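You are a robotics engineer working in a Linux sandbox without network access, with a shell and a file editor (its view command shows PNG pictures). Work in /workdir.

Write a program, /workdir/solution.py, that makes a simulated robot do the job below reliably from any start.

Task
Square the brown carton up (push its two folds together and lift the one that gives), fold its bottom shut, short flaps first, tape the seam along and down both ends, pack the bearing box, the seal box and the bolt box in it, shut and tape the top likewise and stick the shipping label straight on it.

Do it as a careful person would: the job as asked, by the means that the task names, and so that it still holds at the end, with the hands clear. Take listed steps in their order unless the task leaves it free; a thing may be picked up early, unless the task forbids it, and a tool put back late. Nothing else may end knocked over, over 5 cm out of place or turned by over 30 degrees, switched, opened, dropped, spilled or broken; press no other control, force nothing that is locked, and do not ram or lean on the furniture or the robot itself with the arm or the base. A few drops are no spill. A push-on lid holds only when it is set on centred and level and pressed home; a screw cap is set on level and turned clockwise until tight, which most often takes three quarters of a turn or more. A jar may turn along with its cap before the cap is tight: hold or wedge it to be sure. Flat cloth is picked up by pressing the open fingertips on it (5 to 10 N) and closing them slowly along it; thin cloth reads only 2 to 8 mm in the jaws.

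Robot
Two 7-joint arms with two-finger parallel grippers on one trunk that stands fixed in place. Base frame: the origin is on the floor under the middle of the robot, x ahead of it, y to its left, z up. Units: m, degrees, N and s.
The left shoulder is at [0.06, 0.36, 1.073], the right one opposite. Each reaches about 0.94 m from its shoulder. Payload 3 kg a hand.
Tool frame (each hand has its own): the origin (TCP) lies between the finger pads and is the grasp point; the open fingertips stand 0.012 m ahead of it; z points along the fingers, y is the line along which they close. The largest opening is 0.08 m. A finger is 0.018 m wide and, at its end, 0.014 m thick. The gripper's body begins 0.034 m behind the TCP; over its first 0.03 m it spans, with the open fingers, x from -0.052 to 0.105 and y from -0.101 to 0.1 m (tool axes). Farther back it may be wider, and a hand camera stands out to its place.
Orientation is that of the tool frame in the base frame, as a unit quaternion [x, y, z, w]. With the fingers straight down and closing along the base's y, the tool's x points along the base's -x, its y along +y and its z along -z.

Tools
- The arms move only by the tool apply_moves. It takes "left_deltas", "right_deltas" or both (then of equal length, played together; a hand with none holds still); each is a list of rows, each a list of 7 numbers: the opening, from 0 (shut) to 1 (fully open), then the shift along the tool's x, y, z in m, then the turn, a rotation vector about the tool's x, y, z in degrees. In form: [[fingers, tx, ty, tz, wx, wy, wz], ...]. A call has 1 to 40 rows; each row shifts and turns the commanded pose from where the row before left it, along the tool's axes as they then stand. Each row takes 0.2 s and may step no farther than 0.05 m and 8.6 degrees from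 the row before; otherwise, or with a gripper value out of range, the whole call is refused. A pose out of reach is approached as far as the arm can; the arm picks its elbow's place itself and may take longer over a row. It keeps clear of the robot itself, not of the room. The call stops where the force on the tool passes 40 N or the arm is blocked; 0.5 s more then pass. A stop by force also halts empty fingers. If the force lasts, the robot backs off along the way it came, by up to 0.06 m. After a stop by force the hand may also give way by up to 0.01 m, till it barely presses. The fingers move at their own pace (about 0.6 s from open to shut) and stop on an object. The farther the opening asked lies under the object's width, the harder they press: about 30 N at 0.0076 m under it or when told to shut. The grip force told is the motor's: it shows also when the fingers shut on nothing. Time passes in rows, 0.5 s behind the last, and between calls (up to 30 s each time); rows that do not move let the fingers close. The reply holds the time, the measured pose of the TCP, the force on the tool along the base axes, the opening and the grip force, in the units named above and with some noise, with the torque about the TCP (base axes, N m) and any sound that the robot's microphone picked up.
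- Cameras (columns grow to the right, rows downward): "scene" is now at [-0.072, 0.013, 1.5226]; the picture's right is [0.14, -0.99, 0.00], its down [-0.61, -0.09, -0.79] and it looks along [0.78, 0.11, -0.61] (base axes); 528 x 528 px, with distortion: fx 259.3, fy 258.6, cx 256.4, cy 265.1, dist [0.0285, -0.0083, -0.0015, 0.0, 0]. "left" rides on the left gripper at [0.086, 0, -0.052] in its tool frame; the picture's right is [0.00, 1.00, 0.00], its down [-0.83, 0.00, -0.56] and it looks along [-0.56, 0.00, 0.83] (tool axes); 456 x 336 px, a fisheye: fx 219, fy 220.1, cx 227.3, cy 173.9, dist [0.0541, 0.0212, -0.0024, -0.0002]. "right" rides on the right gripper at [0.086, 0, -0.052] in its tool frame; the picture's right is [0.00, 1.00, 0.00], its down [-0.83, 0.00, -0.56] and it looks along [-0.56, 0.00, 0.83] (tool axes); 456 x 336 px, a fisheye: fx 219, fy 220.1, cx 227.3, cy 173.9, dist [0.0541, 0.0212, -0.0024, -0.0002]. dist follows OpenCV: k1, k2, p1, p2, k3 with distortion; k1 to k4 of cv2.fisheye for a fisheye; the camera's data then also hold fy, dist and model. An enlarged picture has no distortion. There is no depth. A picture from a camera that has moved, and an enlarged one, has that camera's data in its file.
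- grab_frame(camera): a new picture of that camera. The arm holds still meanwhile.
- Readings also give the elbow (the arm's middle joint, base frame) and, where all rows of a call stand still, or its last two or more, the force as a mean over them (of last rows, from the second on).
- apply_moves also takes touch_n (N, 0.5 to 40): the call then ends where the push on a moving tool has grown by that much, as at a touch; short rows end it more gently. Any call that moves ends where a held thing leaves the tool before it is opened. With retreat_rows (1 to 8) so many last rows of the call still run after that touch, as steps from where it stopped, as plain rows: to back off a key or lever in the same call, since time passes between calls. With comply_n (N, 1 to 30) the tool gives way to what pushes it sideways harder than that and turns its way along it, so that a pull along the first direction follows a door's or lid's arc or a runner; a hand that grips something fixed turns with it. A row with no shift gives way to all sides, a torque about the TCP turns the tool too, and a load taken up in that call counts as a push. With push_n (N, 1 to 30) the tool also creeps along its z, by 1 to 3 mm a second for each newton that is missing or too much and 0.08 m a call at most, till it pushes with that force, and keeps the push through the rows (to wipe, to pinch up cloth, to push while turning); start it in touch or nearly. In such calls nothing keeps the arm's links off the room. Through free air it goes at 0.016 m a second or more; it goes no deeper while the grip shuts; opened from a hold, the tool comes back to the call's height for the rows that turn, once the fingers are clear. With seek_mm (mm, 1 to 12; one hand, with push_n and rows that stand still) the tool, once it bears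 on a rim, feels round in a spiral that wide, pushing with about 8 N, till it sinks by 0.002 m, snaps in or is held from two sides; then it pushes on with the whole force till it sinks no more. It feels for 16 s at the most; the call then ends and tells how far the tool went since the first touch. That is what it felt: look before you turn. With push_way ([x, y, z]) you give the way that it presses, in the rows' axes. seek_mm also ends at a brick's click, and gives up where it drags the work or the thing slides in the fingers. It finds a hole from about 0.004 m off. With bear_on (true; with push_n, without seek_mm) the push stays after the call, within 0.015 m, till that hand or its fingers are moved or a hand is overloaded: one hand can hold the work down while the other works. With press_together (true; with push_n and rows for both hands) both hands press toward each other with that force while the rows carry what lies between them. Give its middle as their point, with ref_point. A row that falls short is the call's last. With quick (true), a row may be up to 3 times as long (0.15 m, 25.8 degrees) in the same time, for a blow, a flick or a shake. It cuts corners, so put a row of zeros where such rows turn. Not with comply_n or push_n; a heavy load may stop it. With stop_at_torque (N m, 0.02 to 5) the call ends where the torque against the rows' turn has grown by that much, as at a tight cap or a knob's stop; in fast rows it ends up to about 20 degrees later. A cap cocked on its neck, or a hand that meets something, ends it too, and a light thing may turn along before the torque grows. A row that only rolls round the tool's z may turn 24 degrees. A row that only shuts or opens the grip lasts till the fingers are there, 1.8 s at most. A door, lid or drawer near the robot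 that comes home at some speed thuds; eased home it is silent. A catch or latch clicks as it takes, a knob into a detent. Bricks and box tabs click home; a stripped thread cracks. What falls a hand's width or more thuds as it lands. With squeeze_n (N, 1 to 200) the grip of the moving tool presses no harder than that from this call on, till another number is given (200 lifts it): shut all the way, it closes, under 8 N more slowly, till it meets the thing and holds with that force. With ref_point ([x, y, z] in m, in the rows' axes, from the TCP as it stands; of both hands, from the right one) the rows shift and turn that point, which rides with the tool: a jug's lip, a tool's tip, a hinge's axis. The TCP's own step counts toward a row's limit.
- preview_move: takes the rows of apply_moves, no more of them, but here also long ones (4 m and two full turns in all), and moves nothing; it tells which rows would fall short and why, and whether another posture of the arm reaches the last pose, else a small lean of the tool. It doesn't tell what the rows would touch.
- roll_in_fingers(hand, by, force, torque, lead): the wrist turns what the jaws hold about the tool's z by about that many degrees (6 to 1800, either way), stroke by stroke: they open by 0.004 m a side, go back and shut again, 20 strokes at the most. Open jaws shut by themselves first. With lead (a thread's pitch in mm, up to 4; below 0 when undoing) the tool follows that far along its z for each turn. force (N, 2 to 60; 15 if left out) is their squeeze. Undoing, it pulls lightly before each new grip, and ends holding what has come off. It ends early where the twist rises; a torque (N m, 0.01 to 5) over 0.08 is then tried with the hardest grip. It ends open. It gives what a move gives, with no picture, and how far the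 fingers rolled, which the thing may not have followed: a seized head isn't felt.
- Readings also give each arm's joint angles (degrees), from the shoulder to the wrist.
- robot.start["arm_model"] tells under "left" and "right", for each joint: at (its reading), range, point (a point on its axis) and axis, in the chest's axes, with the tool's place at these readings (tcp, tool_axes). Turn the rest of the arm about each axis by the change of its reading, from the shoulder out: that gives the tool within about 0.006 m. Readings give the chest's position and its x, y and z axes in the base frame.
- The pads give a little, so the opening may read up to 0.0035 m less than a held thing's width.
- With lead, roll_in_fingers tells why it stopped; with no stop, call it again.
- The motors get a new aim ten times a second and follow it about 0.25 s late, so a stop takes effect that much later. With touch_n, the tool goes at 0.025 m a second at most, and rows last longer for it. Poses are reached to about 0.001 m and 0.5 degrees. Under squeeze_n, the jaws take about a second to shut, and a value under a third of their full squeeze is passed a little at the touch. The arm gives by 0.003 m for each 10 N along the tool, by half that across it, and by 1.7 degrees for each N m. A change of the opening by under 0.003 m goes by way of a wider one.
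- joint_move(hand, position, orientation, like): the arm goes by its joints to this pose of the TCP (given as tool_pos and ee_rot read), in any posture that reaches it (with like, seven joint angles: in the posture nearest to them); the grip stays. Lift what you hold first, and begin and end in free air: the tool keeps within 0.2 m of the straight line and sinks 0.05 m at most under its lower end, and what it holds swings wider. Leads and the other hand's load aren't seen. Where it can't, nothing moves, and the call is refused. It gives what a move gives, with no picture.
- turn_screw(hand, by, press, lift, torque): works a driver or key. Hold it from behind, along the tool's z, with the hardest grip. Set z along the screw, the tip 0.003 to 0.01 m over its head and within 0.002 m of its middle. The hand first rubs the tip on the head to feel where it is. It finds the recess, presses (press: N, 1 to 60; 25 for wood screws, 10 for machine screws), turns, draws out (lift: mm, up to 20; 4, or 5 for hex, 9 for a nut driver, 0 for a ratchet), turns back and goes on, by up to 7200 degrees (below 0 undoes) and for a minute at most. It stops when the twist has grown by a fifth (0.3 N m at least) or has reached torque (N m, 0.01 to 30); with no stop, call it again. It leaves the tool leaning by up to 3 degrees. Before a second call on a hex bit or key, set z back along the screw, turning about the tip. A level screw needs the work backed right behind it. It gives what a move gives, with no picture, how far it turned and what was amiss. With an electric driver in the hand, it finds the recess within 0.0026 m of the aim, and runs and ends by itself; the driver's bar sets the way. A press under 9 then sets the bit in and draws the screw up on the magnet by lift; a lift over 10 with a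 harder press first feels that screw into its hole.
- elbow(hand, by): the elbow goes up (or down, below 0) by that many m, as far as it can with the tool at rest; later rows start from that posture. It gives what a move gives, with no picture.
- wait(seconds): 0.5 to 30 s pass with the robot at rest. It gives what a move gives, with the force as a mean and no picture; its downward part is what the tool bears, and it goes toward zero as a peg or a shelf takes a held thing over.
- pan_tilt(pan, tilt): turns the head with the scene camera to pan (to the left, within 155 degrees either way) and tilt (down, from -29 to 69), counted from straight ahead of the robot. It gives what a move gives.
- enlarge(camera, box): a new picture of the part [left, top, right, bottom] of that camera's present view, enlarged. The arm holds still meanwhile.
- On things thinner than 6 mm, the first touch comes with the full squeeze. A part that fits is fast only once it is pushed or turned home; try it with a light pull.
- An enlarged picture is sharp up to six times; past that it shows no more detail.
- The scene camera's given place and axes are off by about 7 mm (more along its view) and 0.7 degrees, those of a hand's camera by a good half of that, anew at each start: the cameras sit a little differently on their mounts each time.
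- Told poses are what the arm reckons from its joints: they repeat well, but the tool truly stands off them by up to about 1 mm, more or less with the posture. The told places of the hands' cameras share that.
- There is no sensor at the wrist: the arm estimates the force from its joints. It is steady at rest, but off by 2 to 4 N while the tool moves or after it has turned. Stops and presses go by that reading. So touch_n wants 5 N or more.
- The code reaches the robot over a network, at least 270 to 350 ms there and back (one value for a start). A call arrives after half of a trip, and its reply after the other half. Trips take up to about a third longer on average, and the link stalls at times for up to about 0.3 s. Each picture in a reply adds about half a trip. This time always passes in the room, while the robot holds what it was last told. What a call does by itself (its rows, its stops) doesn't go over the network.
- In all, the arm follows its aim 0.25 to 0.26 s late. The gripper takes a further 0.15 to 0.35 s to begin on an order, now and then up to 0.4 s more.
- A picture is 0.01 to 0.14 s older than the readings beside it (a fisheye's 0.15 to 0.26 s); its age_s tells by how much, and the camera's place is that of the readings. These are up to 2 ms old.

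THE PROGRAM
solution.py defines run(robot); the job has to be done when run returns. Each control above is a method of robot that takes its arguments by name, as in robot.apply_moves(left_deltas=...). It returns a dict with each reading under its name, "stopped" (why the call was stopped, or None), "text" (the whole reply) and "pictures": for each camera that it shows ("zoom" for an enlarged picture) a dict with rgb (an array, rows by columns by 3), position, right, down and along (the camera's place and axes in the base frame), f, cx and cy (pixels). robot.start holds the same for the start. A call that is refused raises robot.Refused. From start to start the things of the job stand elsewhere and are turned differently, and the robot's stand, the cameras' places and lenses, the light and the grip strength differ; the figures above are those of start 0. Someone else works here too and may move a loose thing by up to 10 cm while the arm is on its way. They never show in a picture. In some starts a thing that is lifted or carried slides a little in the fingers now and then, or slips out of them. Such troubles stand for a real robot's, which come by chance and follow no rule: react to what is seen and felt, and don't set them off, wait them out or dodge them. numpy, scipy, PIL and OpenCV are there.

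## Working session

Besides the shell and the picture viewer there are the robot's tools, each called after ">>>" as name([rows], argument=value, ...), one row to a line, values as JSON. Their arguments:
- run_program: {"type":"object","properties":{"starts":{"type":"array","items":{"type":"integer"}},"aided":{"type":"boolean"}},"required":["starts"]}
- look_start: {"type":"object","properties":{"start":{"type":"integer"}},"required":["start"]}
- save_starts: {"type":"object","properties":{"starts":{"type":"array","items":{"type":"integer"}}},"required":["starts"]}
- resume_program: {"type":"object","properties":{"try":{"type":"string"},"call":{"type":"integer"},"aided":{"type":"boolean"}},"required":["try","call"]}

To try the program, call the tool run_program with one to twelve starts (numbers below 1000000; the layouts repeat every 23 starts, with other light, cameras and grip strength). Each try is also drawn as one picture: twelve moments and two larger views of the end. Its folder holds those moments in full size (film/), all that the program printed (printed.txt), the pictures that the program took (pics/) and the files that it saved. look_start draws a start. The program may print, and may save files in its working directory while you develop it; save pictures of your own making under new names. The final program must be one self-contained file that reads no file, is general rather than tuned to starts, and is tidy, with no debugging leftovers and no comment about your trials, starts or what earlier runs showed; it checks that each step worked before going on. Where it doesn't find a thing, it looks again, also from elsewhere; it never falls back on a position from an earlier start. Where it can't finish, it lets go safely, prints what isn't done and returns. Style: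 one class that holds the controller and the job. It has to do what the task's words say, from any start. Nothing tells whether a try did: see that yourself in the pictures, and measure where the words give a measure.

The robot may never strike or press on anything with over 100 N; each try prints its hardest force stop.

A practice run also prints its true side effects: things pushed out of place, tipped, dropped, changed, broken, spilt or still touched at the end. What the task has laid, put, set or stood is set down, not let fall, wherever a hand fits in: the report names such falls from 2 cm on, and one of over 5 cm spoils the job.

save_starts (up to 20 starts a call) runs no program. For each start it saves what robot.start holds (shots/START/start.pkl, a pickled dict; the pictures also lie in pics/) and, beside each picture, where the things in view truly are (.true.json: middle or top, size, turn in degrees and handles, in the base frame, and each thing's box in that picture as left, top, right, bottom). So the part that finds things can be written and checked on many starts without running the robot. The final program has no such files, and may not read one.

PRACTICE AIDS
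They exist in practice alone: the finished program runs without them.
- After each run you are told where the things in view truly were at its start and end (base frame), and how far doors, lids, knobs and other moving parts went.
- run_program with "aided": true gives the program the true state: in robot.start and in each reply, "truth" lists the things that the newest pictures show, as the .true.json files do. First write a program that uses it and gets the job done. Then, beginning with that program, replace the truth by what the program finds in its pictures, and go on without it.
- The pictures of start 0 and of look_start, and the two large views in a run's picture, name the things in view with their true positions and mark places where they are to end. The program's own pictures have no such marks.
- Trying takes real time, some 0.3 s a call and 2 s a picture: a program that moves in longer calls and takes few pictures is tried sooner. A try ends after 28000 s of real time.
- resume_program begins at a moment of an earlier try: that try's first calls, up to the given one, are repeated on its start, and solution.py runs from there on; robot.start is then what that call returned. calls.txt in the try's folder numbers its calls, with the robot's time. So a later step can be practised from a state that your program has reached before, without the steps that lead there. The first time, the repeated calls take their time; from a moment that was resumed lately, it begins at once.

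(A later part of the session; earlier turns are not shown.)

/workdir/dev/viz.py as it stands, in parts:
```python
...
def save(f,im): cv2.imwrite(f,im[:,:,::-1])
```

View /tmp/m1.png

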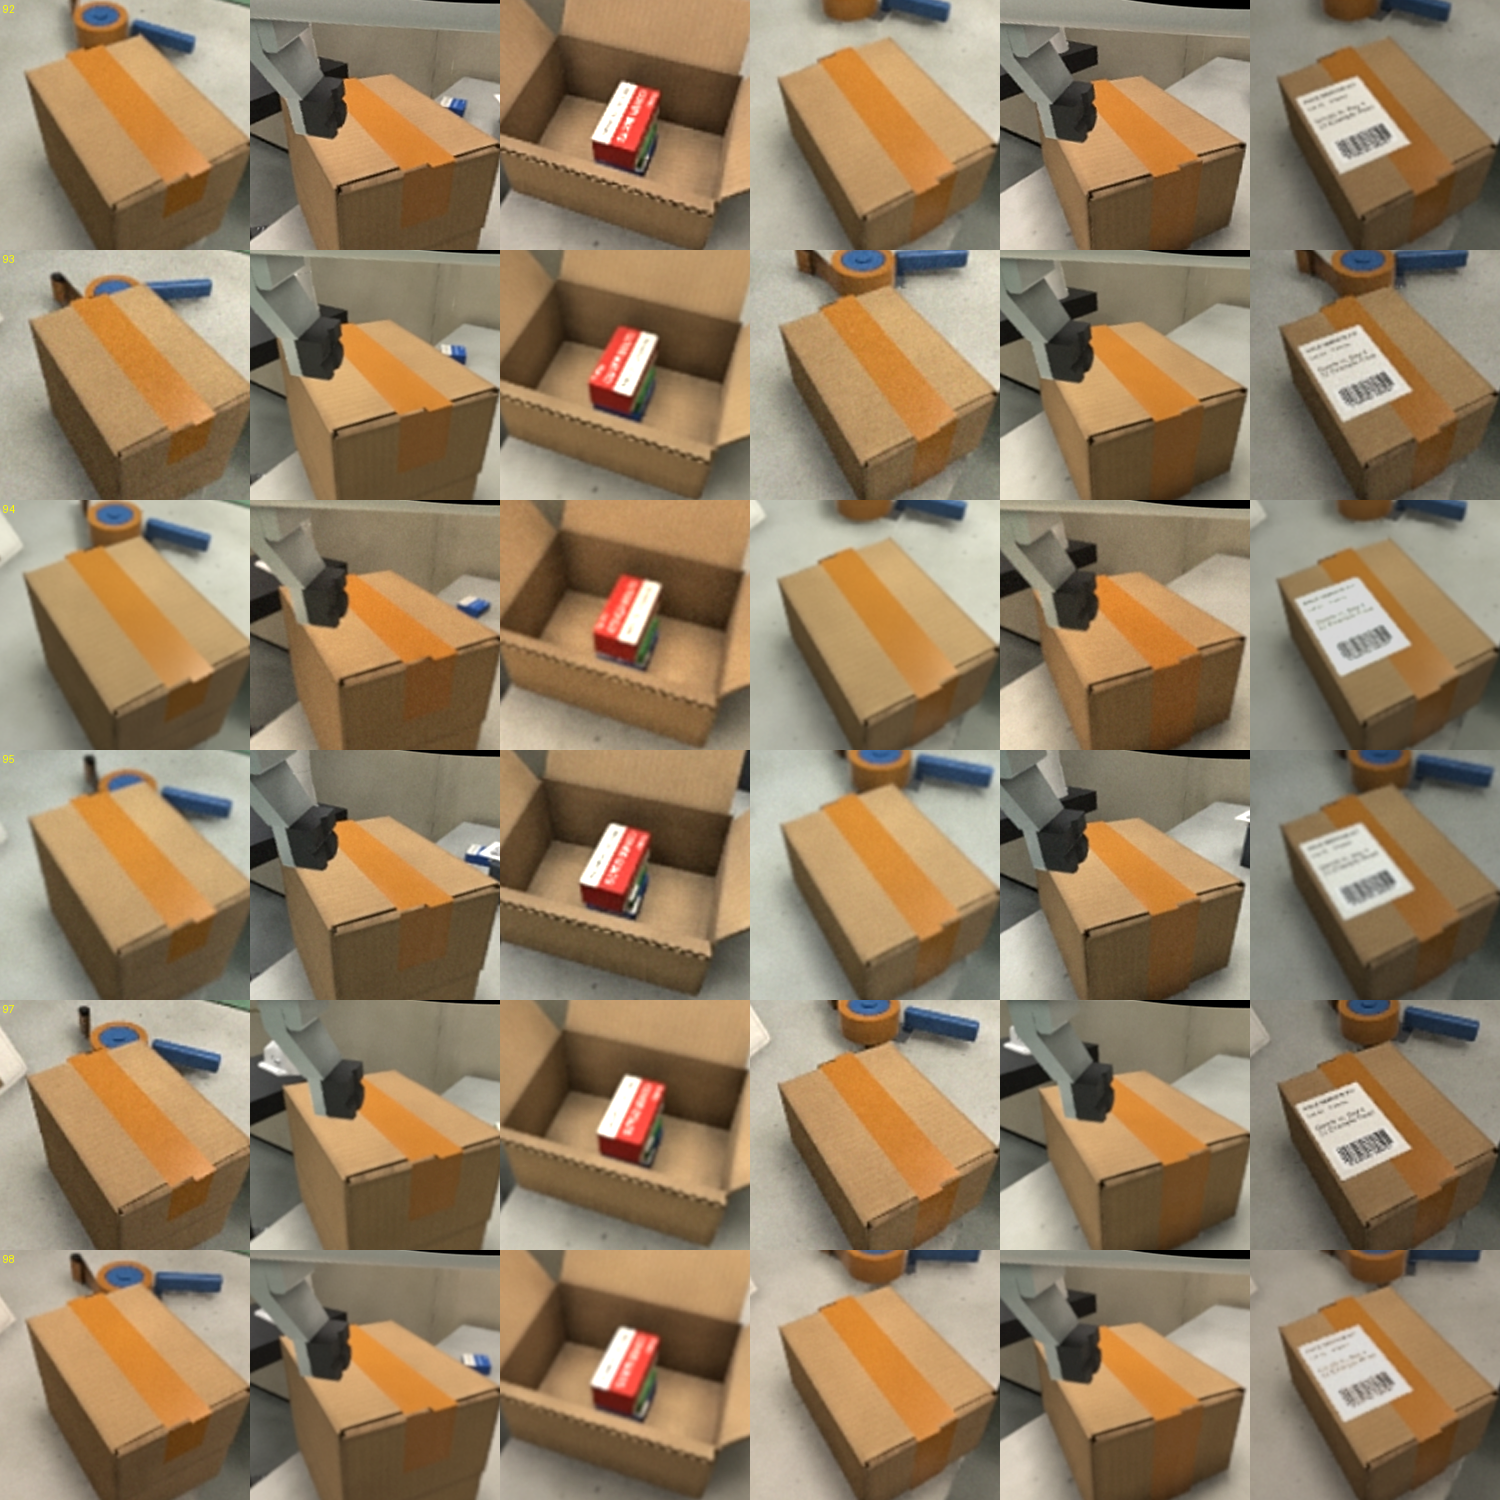

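View /tmp/m2.png

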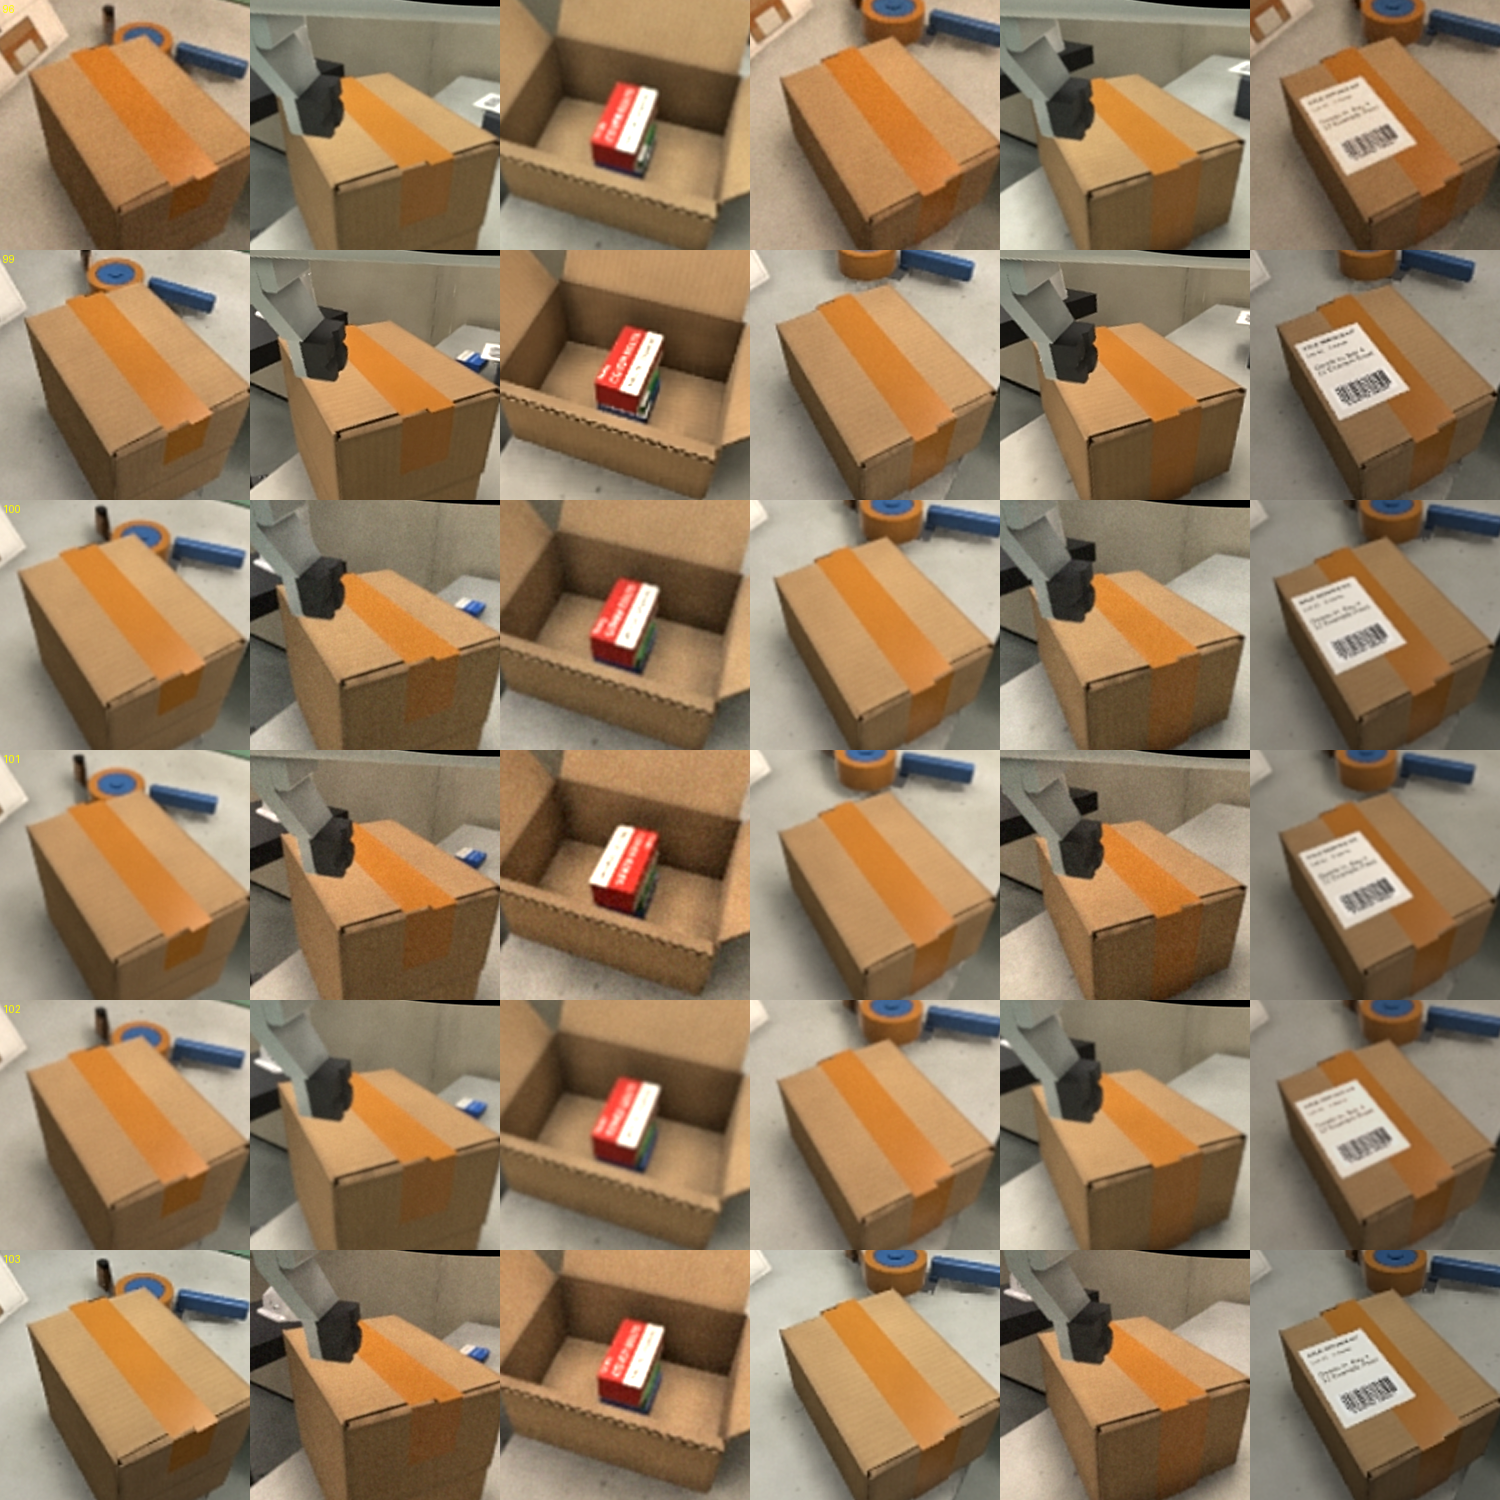

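```bash
cd /workdir && python3 - <<'E'
from PIL import Image
import glob
fs=['runs/070_start101/pics/%s.png'%n for n in ('152_right','155_right','161_zoom','174_right','177_right','183_zoom')]
W=Image.new('RGB',(456*3,336*2))
for i,f in enumerate(fs):
    im=Image.open(f); im.thumbnail((456,336)); W.paste(im,(456*(i%3),336*(i//3)))
W.save('/tmp/m.png')
E
sed -n 135,170p runs/070_start101/calls.txt | tr '\n' ';'; echo; ls runs/070_start95/pics | grep png | tr '\n' ' ' | cut -c700-1500
```

```text
135 307.4 s apply_moves;136 308.9 s apply_moves;137 310.3 s apply_moves;138 311.9 s apply_moves;139 313.8 s apply_moves;140 317.0 s joint_move;141 318.2 s apply_moves;142 321.6 s joint_move;143 322.0 s grab_frame;144 325.3 s joint_move;145 327.0 s apply_moves;146 327.5 s grab_frame;147 329.9 s apply_moves;148 331.7 s apply_moves;149 334.0 s apply_moves;150 342.2 s apply_moves;151 342.6 s enlarge;152 343.9 s apply_moves;153 346.6 s apply_moves;154 348.5 s apply_moves;155 350.4 s apply_moves;156 351.4 s apply_moves;157 352.6 s apply_moves;158 353.6 s apply_moves;159 354.7 s apply_moves;160 355.8 s apply_moves;161 356.8 s apply_moves;162 357.9 s apply_moves;163 362.9 s apply_moves;164 371.9 s apply_moves;165 376.0 s apply_moves;166 377.3 s elbow;167 378.4 s apply_moves;168 379.6 s apply_moves;169 380.7 s apply_moves;170 381.7 s apply_moves;
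288_zoom.png 296_left.png 297_right.png 302_zoom.png 310_left.png 311_right.png 314_left.png 315_left.png 316_left.png 317_left.png 321_left.png 326_zoom.png 336_left.png 337_right.png 340_left.png 341_left.png 342_left.png 345_left.png 350_zoom.png 360_left.png 361_right.png 364_left.png 365_left.png 368_left.png 375_left.png 376_left.png 379_left.png 386_left.png 387_left.png 390_left.png 395_zoom.png 407_left.png 408_right.png 411_left.png 412_left.png 415_left.png 420_zoom.png 430_left.png 431_right.png 435_zoom.png 442_left.png 443_right.png 445_zoom.png 454_left.png 455_right.png 459_zoom.png 468_left.png 469_right.png 472_zoom.png 480_left.png 481_right.png 485_zoom.png 502_right.png 504_right.png 507_right.png 512_zoom.png 581_left.png 582_right.png 584_right.png 587_left.png 588_ri
```

View /tmp/m.png

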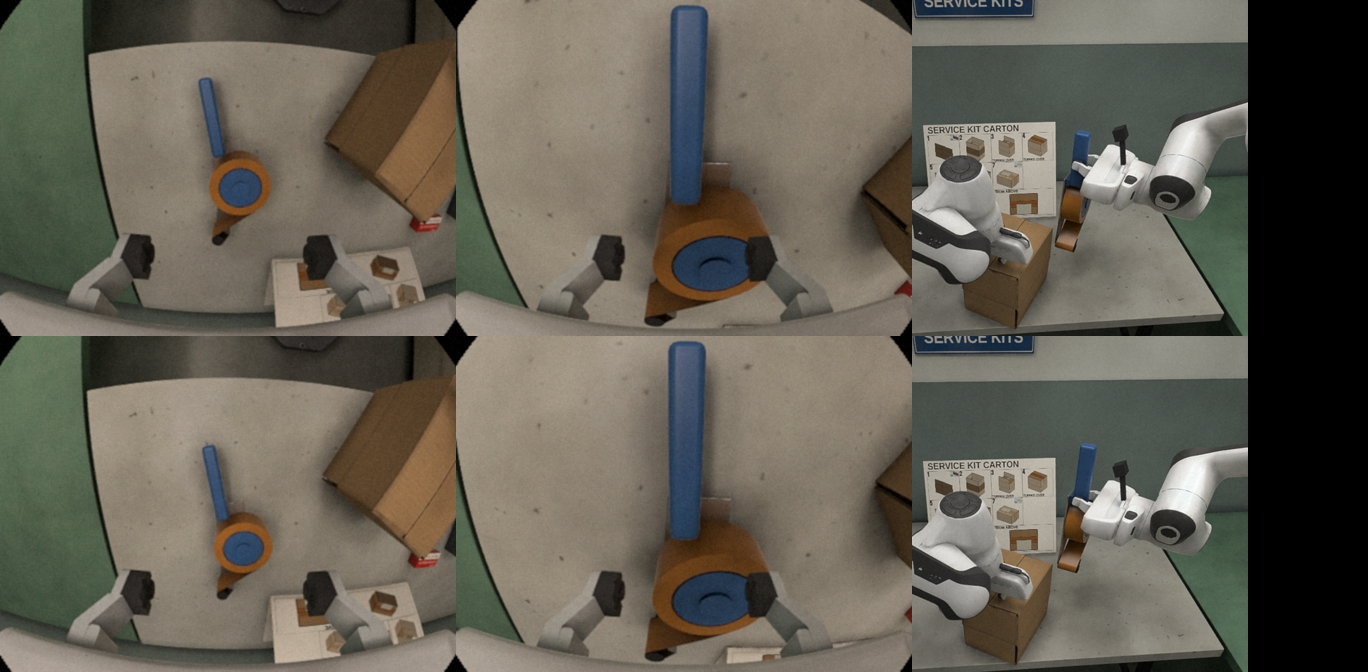

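```bash
cd /workdir && python3 - <<'E'
from PIL import Image
import glob
fs=['runs/070_start95/pics/%s.png'%n for n in ('350_zoom','395_zoom','420_zoom')]
W=Image.new('RGB',(500*3,500))
for i,f in enumerate(fs):
    im=Image.open(f); print(im.size); im=im.resize((500,500)); W.paste(im,(500*(i%3),0))
W.save('/tmp/m.png')
E
ls runs/070_start102/pics | grep png | tail -14 | tr '\n' ' '; tail -48 runs/070_start102/calls.txt | tr '\n' ';' | sed 's/apply_moves/am/g'; sed -n 1,140p src/c_vision.py
```

```text
(528, 528)
(528, 528)
(528, 528)
478_right.png 480_right.png 483_right.png 489_zoom.png 554_left.png 555_right.png 557_right.png 560_left.png 561_right.png 564_left.png 568_left.png 576_right.png 594_left.png 595_right.png 492 1097.2 s am;493 1098.7 s am;494 1099.9 s am;495 1101.3 s am;496 1102.8 s am;497 1104.4 s am;498 1107.2 s joint_move;499 1110.5 s joint_move;500 1111.9 s am;501 1112.2 s grab_frame;502 1112.7 s grab_frame;503 1116.7 s am;504 1117.0 s grab_frame;505 1119.2 s am;506 1120.9 s joint_move;507 1121.2 s grab_frame;508 1121.7 s grab_frame;509 1126.0 s am;510 1128.1 s joint_move;511 1128.4 s grab_frame;512 1132.7 s joint_move;513 1134.4 s am;514 1134.7 s grab_frame;515 1138.7 s am;516 1141.3 s am;517 1142.9 s am;518 1147.3 s am;519 1154.5 s am;520 1156.3 s am;521 1159.8 s am;522 1160.1 s grab_frame;523 1162.0 s am;524 1168.6 s am;525 1171.0 s am;526 1174.6 s am;527 1176.0 s am;528 1178.5 s am;529 1180.9 s am;530 1183.9 s am;531 1185.5 s am;532 1186.9 s am;533 1188.6 s am;534 1190.0 s am;535 1192.5 s joint_move;536 1195.2 s joint_move;537 1197.5 s am;538 1197.8 s grab_frame;539 1198.3 s grab_frame;

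# ---------------------------------------------------------------------------- shapes of the things

def carton_boards(corners, axis, upper, lower):
    """Each wall with its upper and lower flap, round four inner corners at half height; long walls first."""
    boards = []
    for index, (first, second) in enumerate(((0, 1), (2, 3), (1, 2), (3, 0))):
        span = corners[second] - corners[first]
        length, side = np.linalg.norm(span), unit(span)
        outward = np.cross(side, axis)
        middle, half = corners[first] + span / 2 + outward * BOARD / 2, HEIGHT / 2 - SHORT_FLAP_DROP * (index > 1)
        boards.append((middle, np.column_stack([axis, outward, side]), vec(half, BOARD / 2, (length - SLOT) / 2)))
        for up, folds in ((axis, upper), (-axis, lower)):
            edge, normal = flap_axes(outward, folds[index], up)
            boards.append((middle + up * half + edge * FLAP / 2, np.column_stack([edge, normal, side]),
                           vec(FLAP / 2, BOARD / 2, length / 2 - SLOT)))
    return boards


def lying_shape(x, y, bearing, shear):
    """The carton on one long wall, opened to `shear`: 0 is flat and 90 is square."""
    side = heading(bearing + 90)
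    rise = (Z * sin(shear) - side * cos(shear)) * WIDTH
    left, right = (at_height(vec(x, y, 0) + (side * sign * LENGTH - rise) / 2, TABLE + BOARD) for sign in (1, -1))
    return carton_boards([left, right, right + rise, left + rise], -heading(bearing), [0] * 4, [0] * 4)


def standing_shape(rim, x, y, bearing, shear, *folds):
    """The carton with its upper flaps at their folds; bottom up, it stands on its other flaps."""
    middle, along, across = vec(x, y, rim - HEIGHT / 2), heading(bearing + 90), heading(bearing + 90 - shear)
    corners = [middle + (along * a * LENGTH + across * b * WIDTH) / 2 for a, b in ((1, -1), (-1, -1), (-1, 1), (1, 1))]
    return carton_boards(corners, Z, folds, [0 if rim == RIM_BOTTOM_UP else 90] * 4)


def lying_gun(x, y, bearing, overturned=False):
    """The grasp point and the axes of the tape gun on the bench; overturned, it rests on its butt and its roll."""
    if overturned:
        return vec(x, y, HANDLE_HEIGHT - 0.004), rotation(Z, bearing) @ rotation(Y, -4) @ rotation(X, 180)
    return vec(x, y, HANDLE_HEIGHT), rotation(Z, bearing)


def gun_shape(point, axes):
    """The blue parts of the tape gun: its handle, then its roll's hub as a star of bars.

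    On the overturned gun a plate covers the handle's end and all but a sliver of the hub.
    """
    if axes[2, 2] < -0.5:
        return [(point + axes @ (HANDLE - X * 0.007), axes, HANDLE_SIZE / 2 - X * 0.007),
                (point + axes @ (HUB * (1, 1, -1) + Y * 0.024), axes, vec(0.024, 0.009, 0.001))]
    bar = HUB_RADIUS * vec(0.994, 0.198, 0.03)
    return [(point + axes @ HANDLE, axes, HANDLE_SIZE / 2),
            *[(point + axes @ HUB, axes @ rotation(Z, angle), bar) for angle in np.arange(0, 180, 22.5)]]


def label_shape(x, y, bearing, height=LABEL_HEIGHT):
    return [(vec(x, y, height), rotation(Z, bearing), vec(LABEL_LENGTH / 2, LABEL_WIDTH / 2, 0.0002))]


def hanging_shape(pinch, axes, droop):
    """The label held by its first strip, with the other two hanging down from it by `droop`."""
    fold, hanging = pinch + axes[:, 0] * (STRIP - PINCH_DEPTH), axes @ rotation(Y, droop)
    return [(fold - axes[:, 0] * STRIP / 2, axes, vec(STRIP / 2, LABEL_WIDTH / 2, 0.0002)),
            (fold + hanging[:, 0] * STRIP, hanging, vec(STRIP, LABEL_WIDTH / 2, 0.0002))]


def feeder_shape(x, y, bearing):
    return [block(vec(x, y, 0) + heading(bearing) * FEEDER_OFFSET, bearing, FEEDER_SIZE)]


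# ---------------------------------------------------------------------------- pictures

def optics(picture, lens):
    """The place, the axes and the lens of the camera that took a picture."""
    return {"position": np.array(picture["position"]),
            "axes": np.column_stack([picture["right"], picture["down"], picture["along"]]),
            "focal": vec(picture["f"], picture.get("fy", picture["f"])),
            "centre": vec(picture["cx"], picture["cy"]), "dist": lens}


def remounted(view, mount):
    """A view with its camera shifted (m) and turned (rad) by the errors of its mount."""
    return dict(view, position=view["position"] + view["axes"] @ mount[:3],
                axes=view["axes"] @ Rotation.from_rotvec(mount[3:]).as_matrix())


def hidden_by(solids, views):
    return [dict(view, screens=[*view["screens"], *solids]) for view in views]


def project(view, points):
    """Where points fall in a view's picture."""
    local = (points - view["position"]) @ view["axes"]
    radius = np.hypot(local[..., 0], local[..., 1]) + 1e-9
    angle = np.arctan2(radius, local[..., 2])
    bent = angle * np.polyval([*view["dist"][::-1], 1], np.minimum(angle, 1.6) ** 2)
    return local[..., :2] * (bent / radius)[..., None] * view["focal"] + view["centre"]


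def sample(image, pixels):
    """An image's values at a list or a grid of places between its pixels."""
    values = cv2.remap(image, np.array(pixels, np.float32, ndmin=3), None, cv2.INTER_LINEAR)
    return values.reshape(pixels.shape[:-1] + image.shape[2:])


def bench_grid(height, span=BENCH_SPAN):
    x, y = np.meshgrid(np.arange(*BENCH_DEPTH, CELL), np.arange(*span, CELL), indexing="ij")
    return np.stack([x, y, np.full_like(x, height)], -1)


def log_colours(rgb):
    return np.log(cv2.GaussianBlur(rgb, (0, 0), 0.7) + 4)


def on_bench(view, image):
    """The values that an image has where the view shows the bench, or what stands on it."""
    points = bench_grid(TABLE)[20:-25:3, 25:-25:3]
    return sample(image, project(view, points))[in_sight(view, points)]


def bench_grey(view):
    """The bench's colour, which tells the camera's colour cast: the commonest that is not warm like cardboard."""
    shades = on_bench(view, log_colours(view["rgb"]))
    warmth = shades[:, 0] - shades[:, 2]
    return np.median(shades[np.abs(warmth - np.percentile(warmth, 15)) < 0.08], axis=0)


def colour_layers(view, grey):
    """How much each pixel has of each thing's colour, from 0 to 1."""
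    def ramp(values, low, high):
        return np.clip((values - low) / (high - low), 0, 1)

    def without_print(layer):
        return cv2.morphologyEx(layer, cv2.MORPH_CLOSE, np.ones((5, 5)))

    def filled(layer, gap):
        disc = cv2.getStructuringElement(cv2.MORPH_ELLIPSE, (gap, gap))
        return np.float32(binary_fill_holes(cv2.morphologyEx(np.uint8(layer > 0.5), cv2.MORPH_CLOSE, disc)))

    red, green, blue = np.moveaxis(log_colours(view["rgb"]) - grey, 2, 0)
```

View /tmp/m.png

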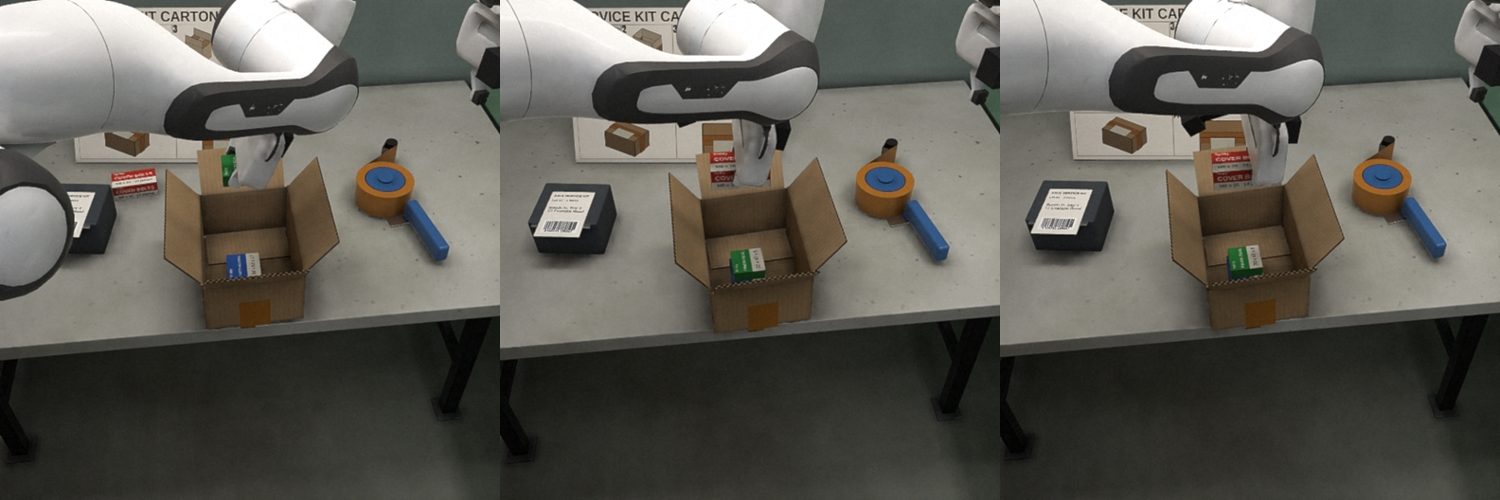

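```bash
cd /workdir && python3 - <<'E'
from PIL import Image
import glob
fs=['runs/070_start101/pics/%s.png'%n for n in ('397_left','402_left','414_left','418_left','422_left','435_left','439_left','443_left','459_right')]
W=Image.new('RGB',(456*3,336*3))
for i,f in enumerate(fs):
    im=Image.open(f); im.thumbnail((456,336)); W.paste(im,(456*(i%3),336*(i//3)))
W.save('/tmp/m.png')
E
grep -l "left the tool" runs/06[2-8]*/log.txt | head -20; grep -h "SETBACK" runs/06[4-8]*/log.txt | cut -c1-150 | sort | uniq -c | sort -rn | head -40
```

```text
runs/062_start0/log.txt
runs/062_start3/log.txt
runs/063_start5/log.txt
runs/064_start0/log.txt
runs/064_start5/log.txt
runs/065_start0/log.txt
runs/067_start32/log.txt
runs/067_start46/log.txt
runs/068_start72/log.txt
      2 SETBACK RuntimeError('the tape gun is not to be seen') {'left': [20, 32, 14, 116, -30, 15, 27], 'right': [5, 25, -7, 84, 2, 84, -2]}
      2 SETBACK RuntimeError('stopped in row 5 (left hand): the force on the tool passed its limit at 53 N (the readings are from after the stop); the command
      1 SETBACK RuntimeError('the tape gun is not to be seen') {'left': [20, 32, 14, 116, -30, 15, 28], 'right': [4, 25, -6, 84, 2, 83, -1]}
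      1 SETBACK RuntimeError('the tape gun is not to be seen') {'left': [20, 32, 14, 116, -30, 15, 27], 'right': [4, 25, -5, 84, 2, 83, -1]}
      1 SETBACK RuntimeError('the tape gun has slid in the fingers') {'left': [20, 32, 14, 116, -30, 14, 28], 'right': [-53, 36, 58, 112, 97, 54, 35]}
      1 SETBACK RuntimeError('the tape gun has slid in the fingers') {'left': [20, 31, 14, 116, -30, 14, 28], 'right': [-51, 35, 56, 112, 97, 56, 36]}
      1 SETBACK RuntimeError('the tape gun has slid in the fingers') {'left': [20, 31, 14, 116, -30, 14, 28], 'right': [-42, 29, 43, 112, 103, 63, 36]}
      1 SETBACK RuntimeError('the tape gun has slid in the fingers') {'left': [20, 31, 14, 116, -30, 14, 27], 'right': [-52, 36, 57, 112, 97, 55, 35]}
      1 SETBACK RuntimeError('the tape gun has slid in the fingers') {'left': [12, 24, 24, 116, -27, 23, 25], 'right': [-60, 45, 68, 112, 89, 46, 35]}
      1 SETBACK RuntimeError('the tape gun has slid in the fingers') {'left': [12, 24, 24, 116, -27, 23, 25], 'right': [-58, 42, 65, 112, 92, 49, 35]}
      1 SETBACK RuntimeError('the tape gun has slid in the fingers') {'left': [12, 24, 24, 116, -27, 23, 25], 'right': [-55, 39, 61, 112, 94, 52, 35]}
      1 SETBACK RuntimeError('the tape gun has slid in the fingers') {'left': [12, 24, 24, 116, -27, 23, 25], 'right': [-53, 36, 58, 112, 97, 55, 35]}
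      1 SETBACK RuntimeError('the tape gun has slid in the fingers') {'left': [11, 24, 24, 116, -27, 23, 25], 'right': [-57, 41, 64, 111, 92, 50, 35]}
      1 SETBACK RuntimeError('the tape gun has slid in the fingers') {'left': [11, 24, 24, 116, -27, 23, 25], 'right': [-51, 35, 55, 112, 97, 56, 36]}
      1 SETBACK RuntimeError('the tape gun does not sit in the hand') {'left': [20, 31, 14, 116, -29, 14, 27], 'right': [-45, 30, 47, 112, 102, 61, 36]}
      1 SETBACK RuntimeError('the seal box is not in the hand') {'left': [13, 44, 4, 102, -36, 50, -42], 'right': [-10, -7, 6, 123, 9, 67, -116]}
      1 SETBACK RuntimeError('the seal box has moved') {'left': [13, 25, 3, 125, -51, 35, -60], 'right': [-10, -7, 6, 123, 9, 67, -116]}
      1 SETBACK RuntimeError('the seal box has moved') {'left': [-3, 40, 10, 104, -55, 22, -102], 'right': [-10, -7, 6, 123, 9, 67, -116]}
      1 SETBACK RuntimeError('the label is not to be seen') {'left': [21, 27, -17, 82, 9, 84, 3], 'right': [-13, -7, 9, 123, 9, 67, -116]}
      1 SETBACK RuntimeError('the label is not to be seen') {'left': [14, 26, -8, 82, 5, 84, 5], 'right': [-10, -7, 6, 123, 9, 67, -115]}
      1 SETBACK RuntimeError('the label has moved') {'left': [54, 42, -41, 116, 147, 18, -31], 'right': [-12, -7, 8, 123, 9, 67, -116]}
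      1 SETBACK RuntimeError('the label has moved') {'left': [47, 48, -45, 112, 142, 17, -19], 'right': [-10, -7, 6, 123, 9, 68, -116]}
      1 SETBACK RuntimeError('the label has moved') {'left': [10, 35, -8, 112, -108, 19, 45], 'right': [-12, -7, 7, 123, 9, 67, -116]}
      1 SETBACK RuntimeError('the label has moved') {'left': [10, 33, 1, 114, -96, 30, 41], 'right': [-10, -7, 6, 123, 9, 67, -116]}
      1 SETBACK RuntimeError('the label has moved') {'left': [-2, 31, 10, 118, -132, 20, 51], 'right': [-10, -7, 6, 123, 9, 68, -116]}
      1 SETBACK RuntimeError('the bearing box is not in the hand') {'left': [-36, 51, 47, 110, -64, 69, -16], 'right': [-10, -7, 6, 123, 9, 68, -116]}
      1 SETBACK RuntimeError('the bearing box has moved') {'left': [-41, 39, 45, 119, -87, 34, -85], 'right': [-11, -7, 7, 123, 9, 68, -116]}
      1 SETBACK RuntimeError('the bearing box has moved') {'left': [-36, 38, 34, 114, -80, 28, -93], 'right': [-11, -7, 7, 123, 9, 67, -116]}
      1 SETBACK RuntimeError('the bearing box has moved') {'left': [-36, 33, 27, 124, -71, 4, -136], 'right': [-10, -7, 6, 123, 9, 67, -116]}
      1 SETBACK RuntimeError('the bearing box has moved') {'left': [-34, 34, 28, 121, -80, 11, -113], 'right': [-10, -7, 6, 123, 9, 68, -116]}
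      1 SETBACK RuntimeError('stopped in row 9 (left hand): the held thing left the tool; the commanded pose is now the measured one') {'left': [8, 28, 10, 93
      1 SETBACK RuntimeError('stopped in row 5 (left hand): the force on the tool passed its limit at 58 N (the readings are from after the stop); the command
      1 SETBACK RuntimeError('stopped in row 5 (left hand): the force on the tool passed its limit at 54 N (the readings are from after the stop); the command
      1 SETBACK RuntimeError('stopped in row 5 (left hand): the force on the tool passed its limit at 50 N (the readings are from after the stop); the command
      1 SETBACK RuntimeError('stopped in row 40 (right hand): the held thing left the tool; the commanded pose is now the measured one') {'left': [-14, 58, 55
      1 SETBACK RuntimeError('stopped in row 31 (right hand): the held thing left the tool; the commanded pose is now the measured one') {'left': [11, 24, 24,
      1 SETBACK RuntimeError('stopped in row 31 (right hand): the held thing left the tool; the commanded pose is now the measured one') {'left': [-15, 58, 57
      1 SETBACK RuntimeError('stopped in row 11 (left hand): the force on the tool passed its limit at 40 N (the readings are from after the stop); the comman
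      1 SETBACK RuntimeError('stopped in row 10 (left hand): the held thing left the tool; the commanded pose is now the measured one') {'left': [10, 53, 2, 5
      1 SETBACK RuntimeError('stopped in row 1 (left hand): the held thing left the tool; the commanded pose is now the measured one') {'left': [32, 58, -21, 
```

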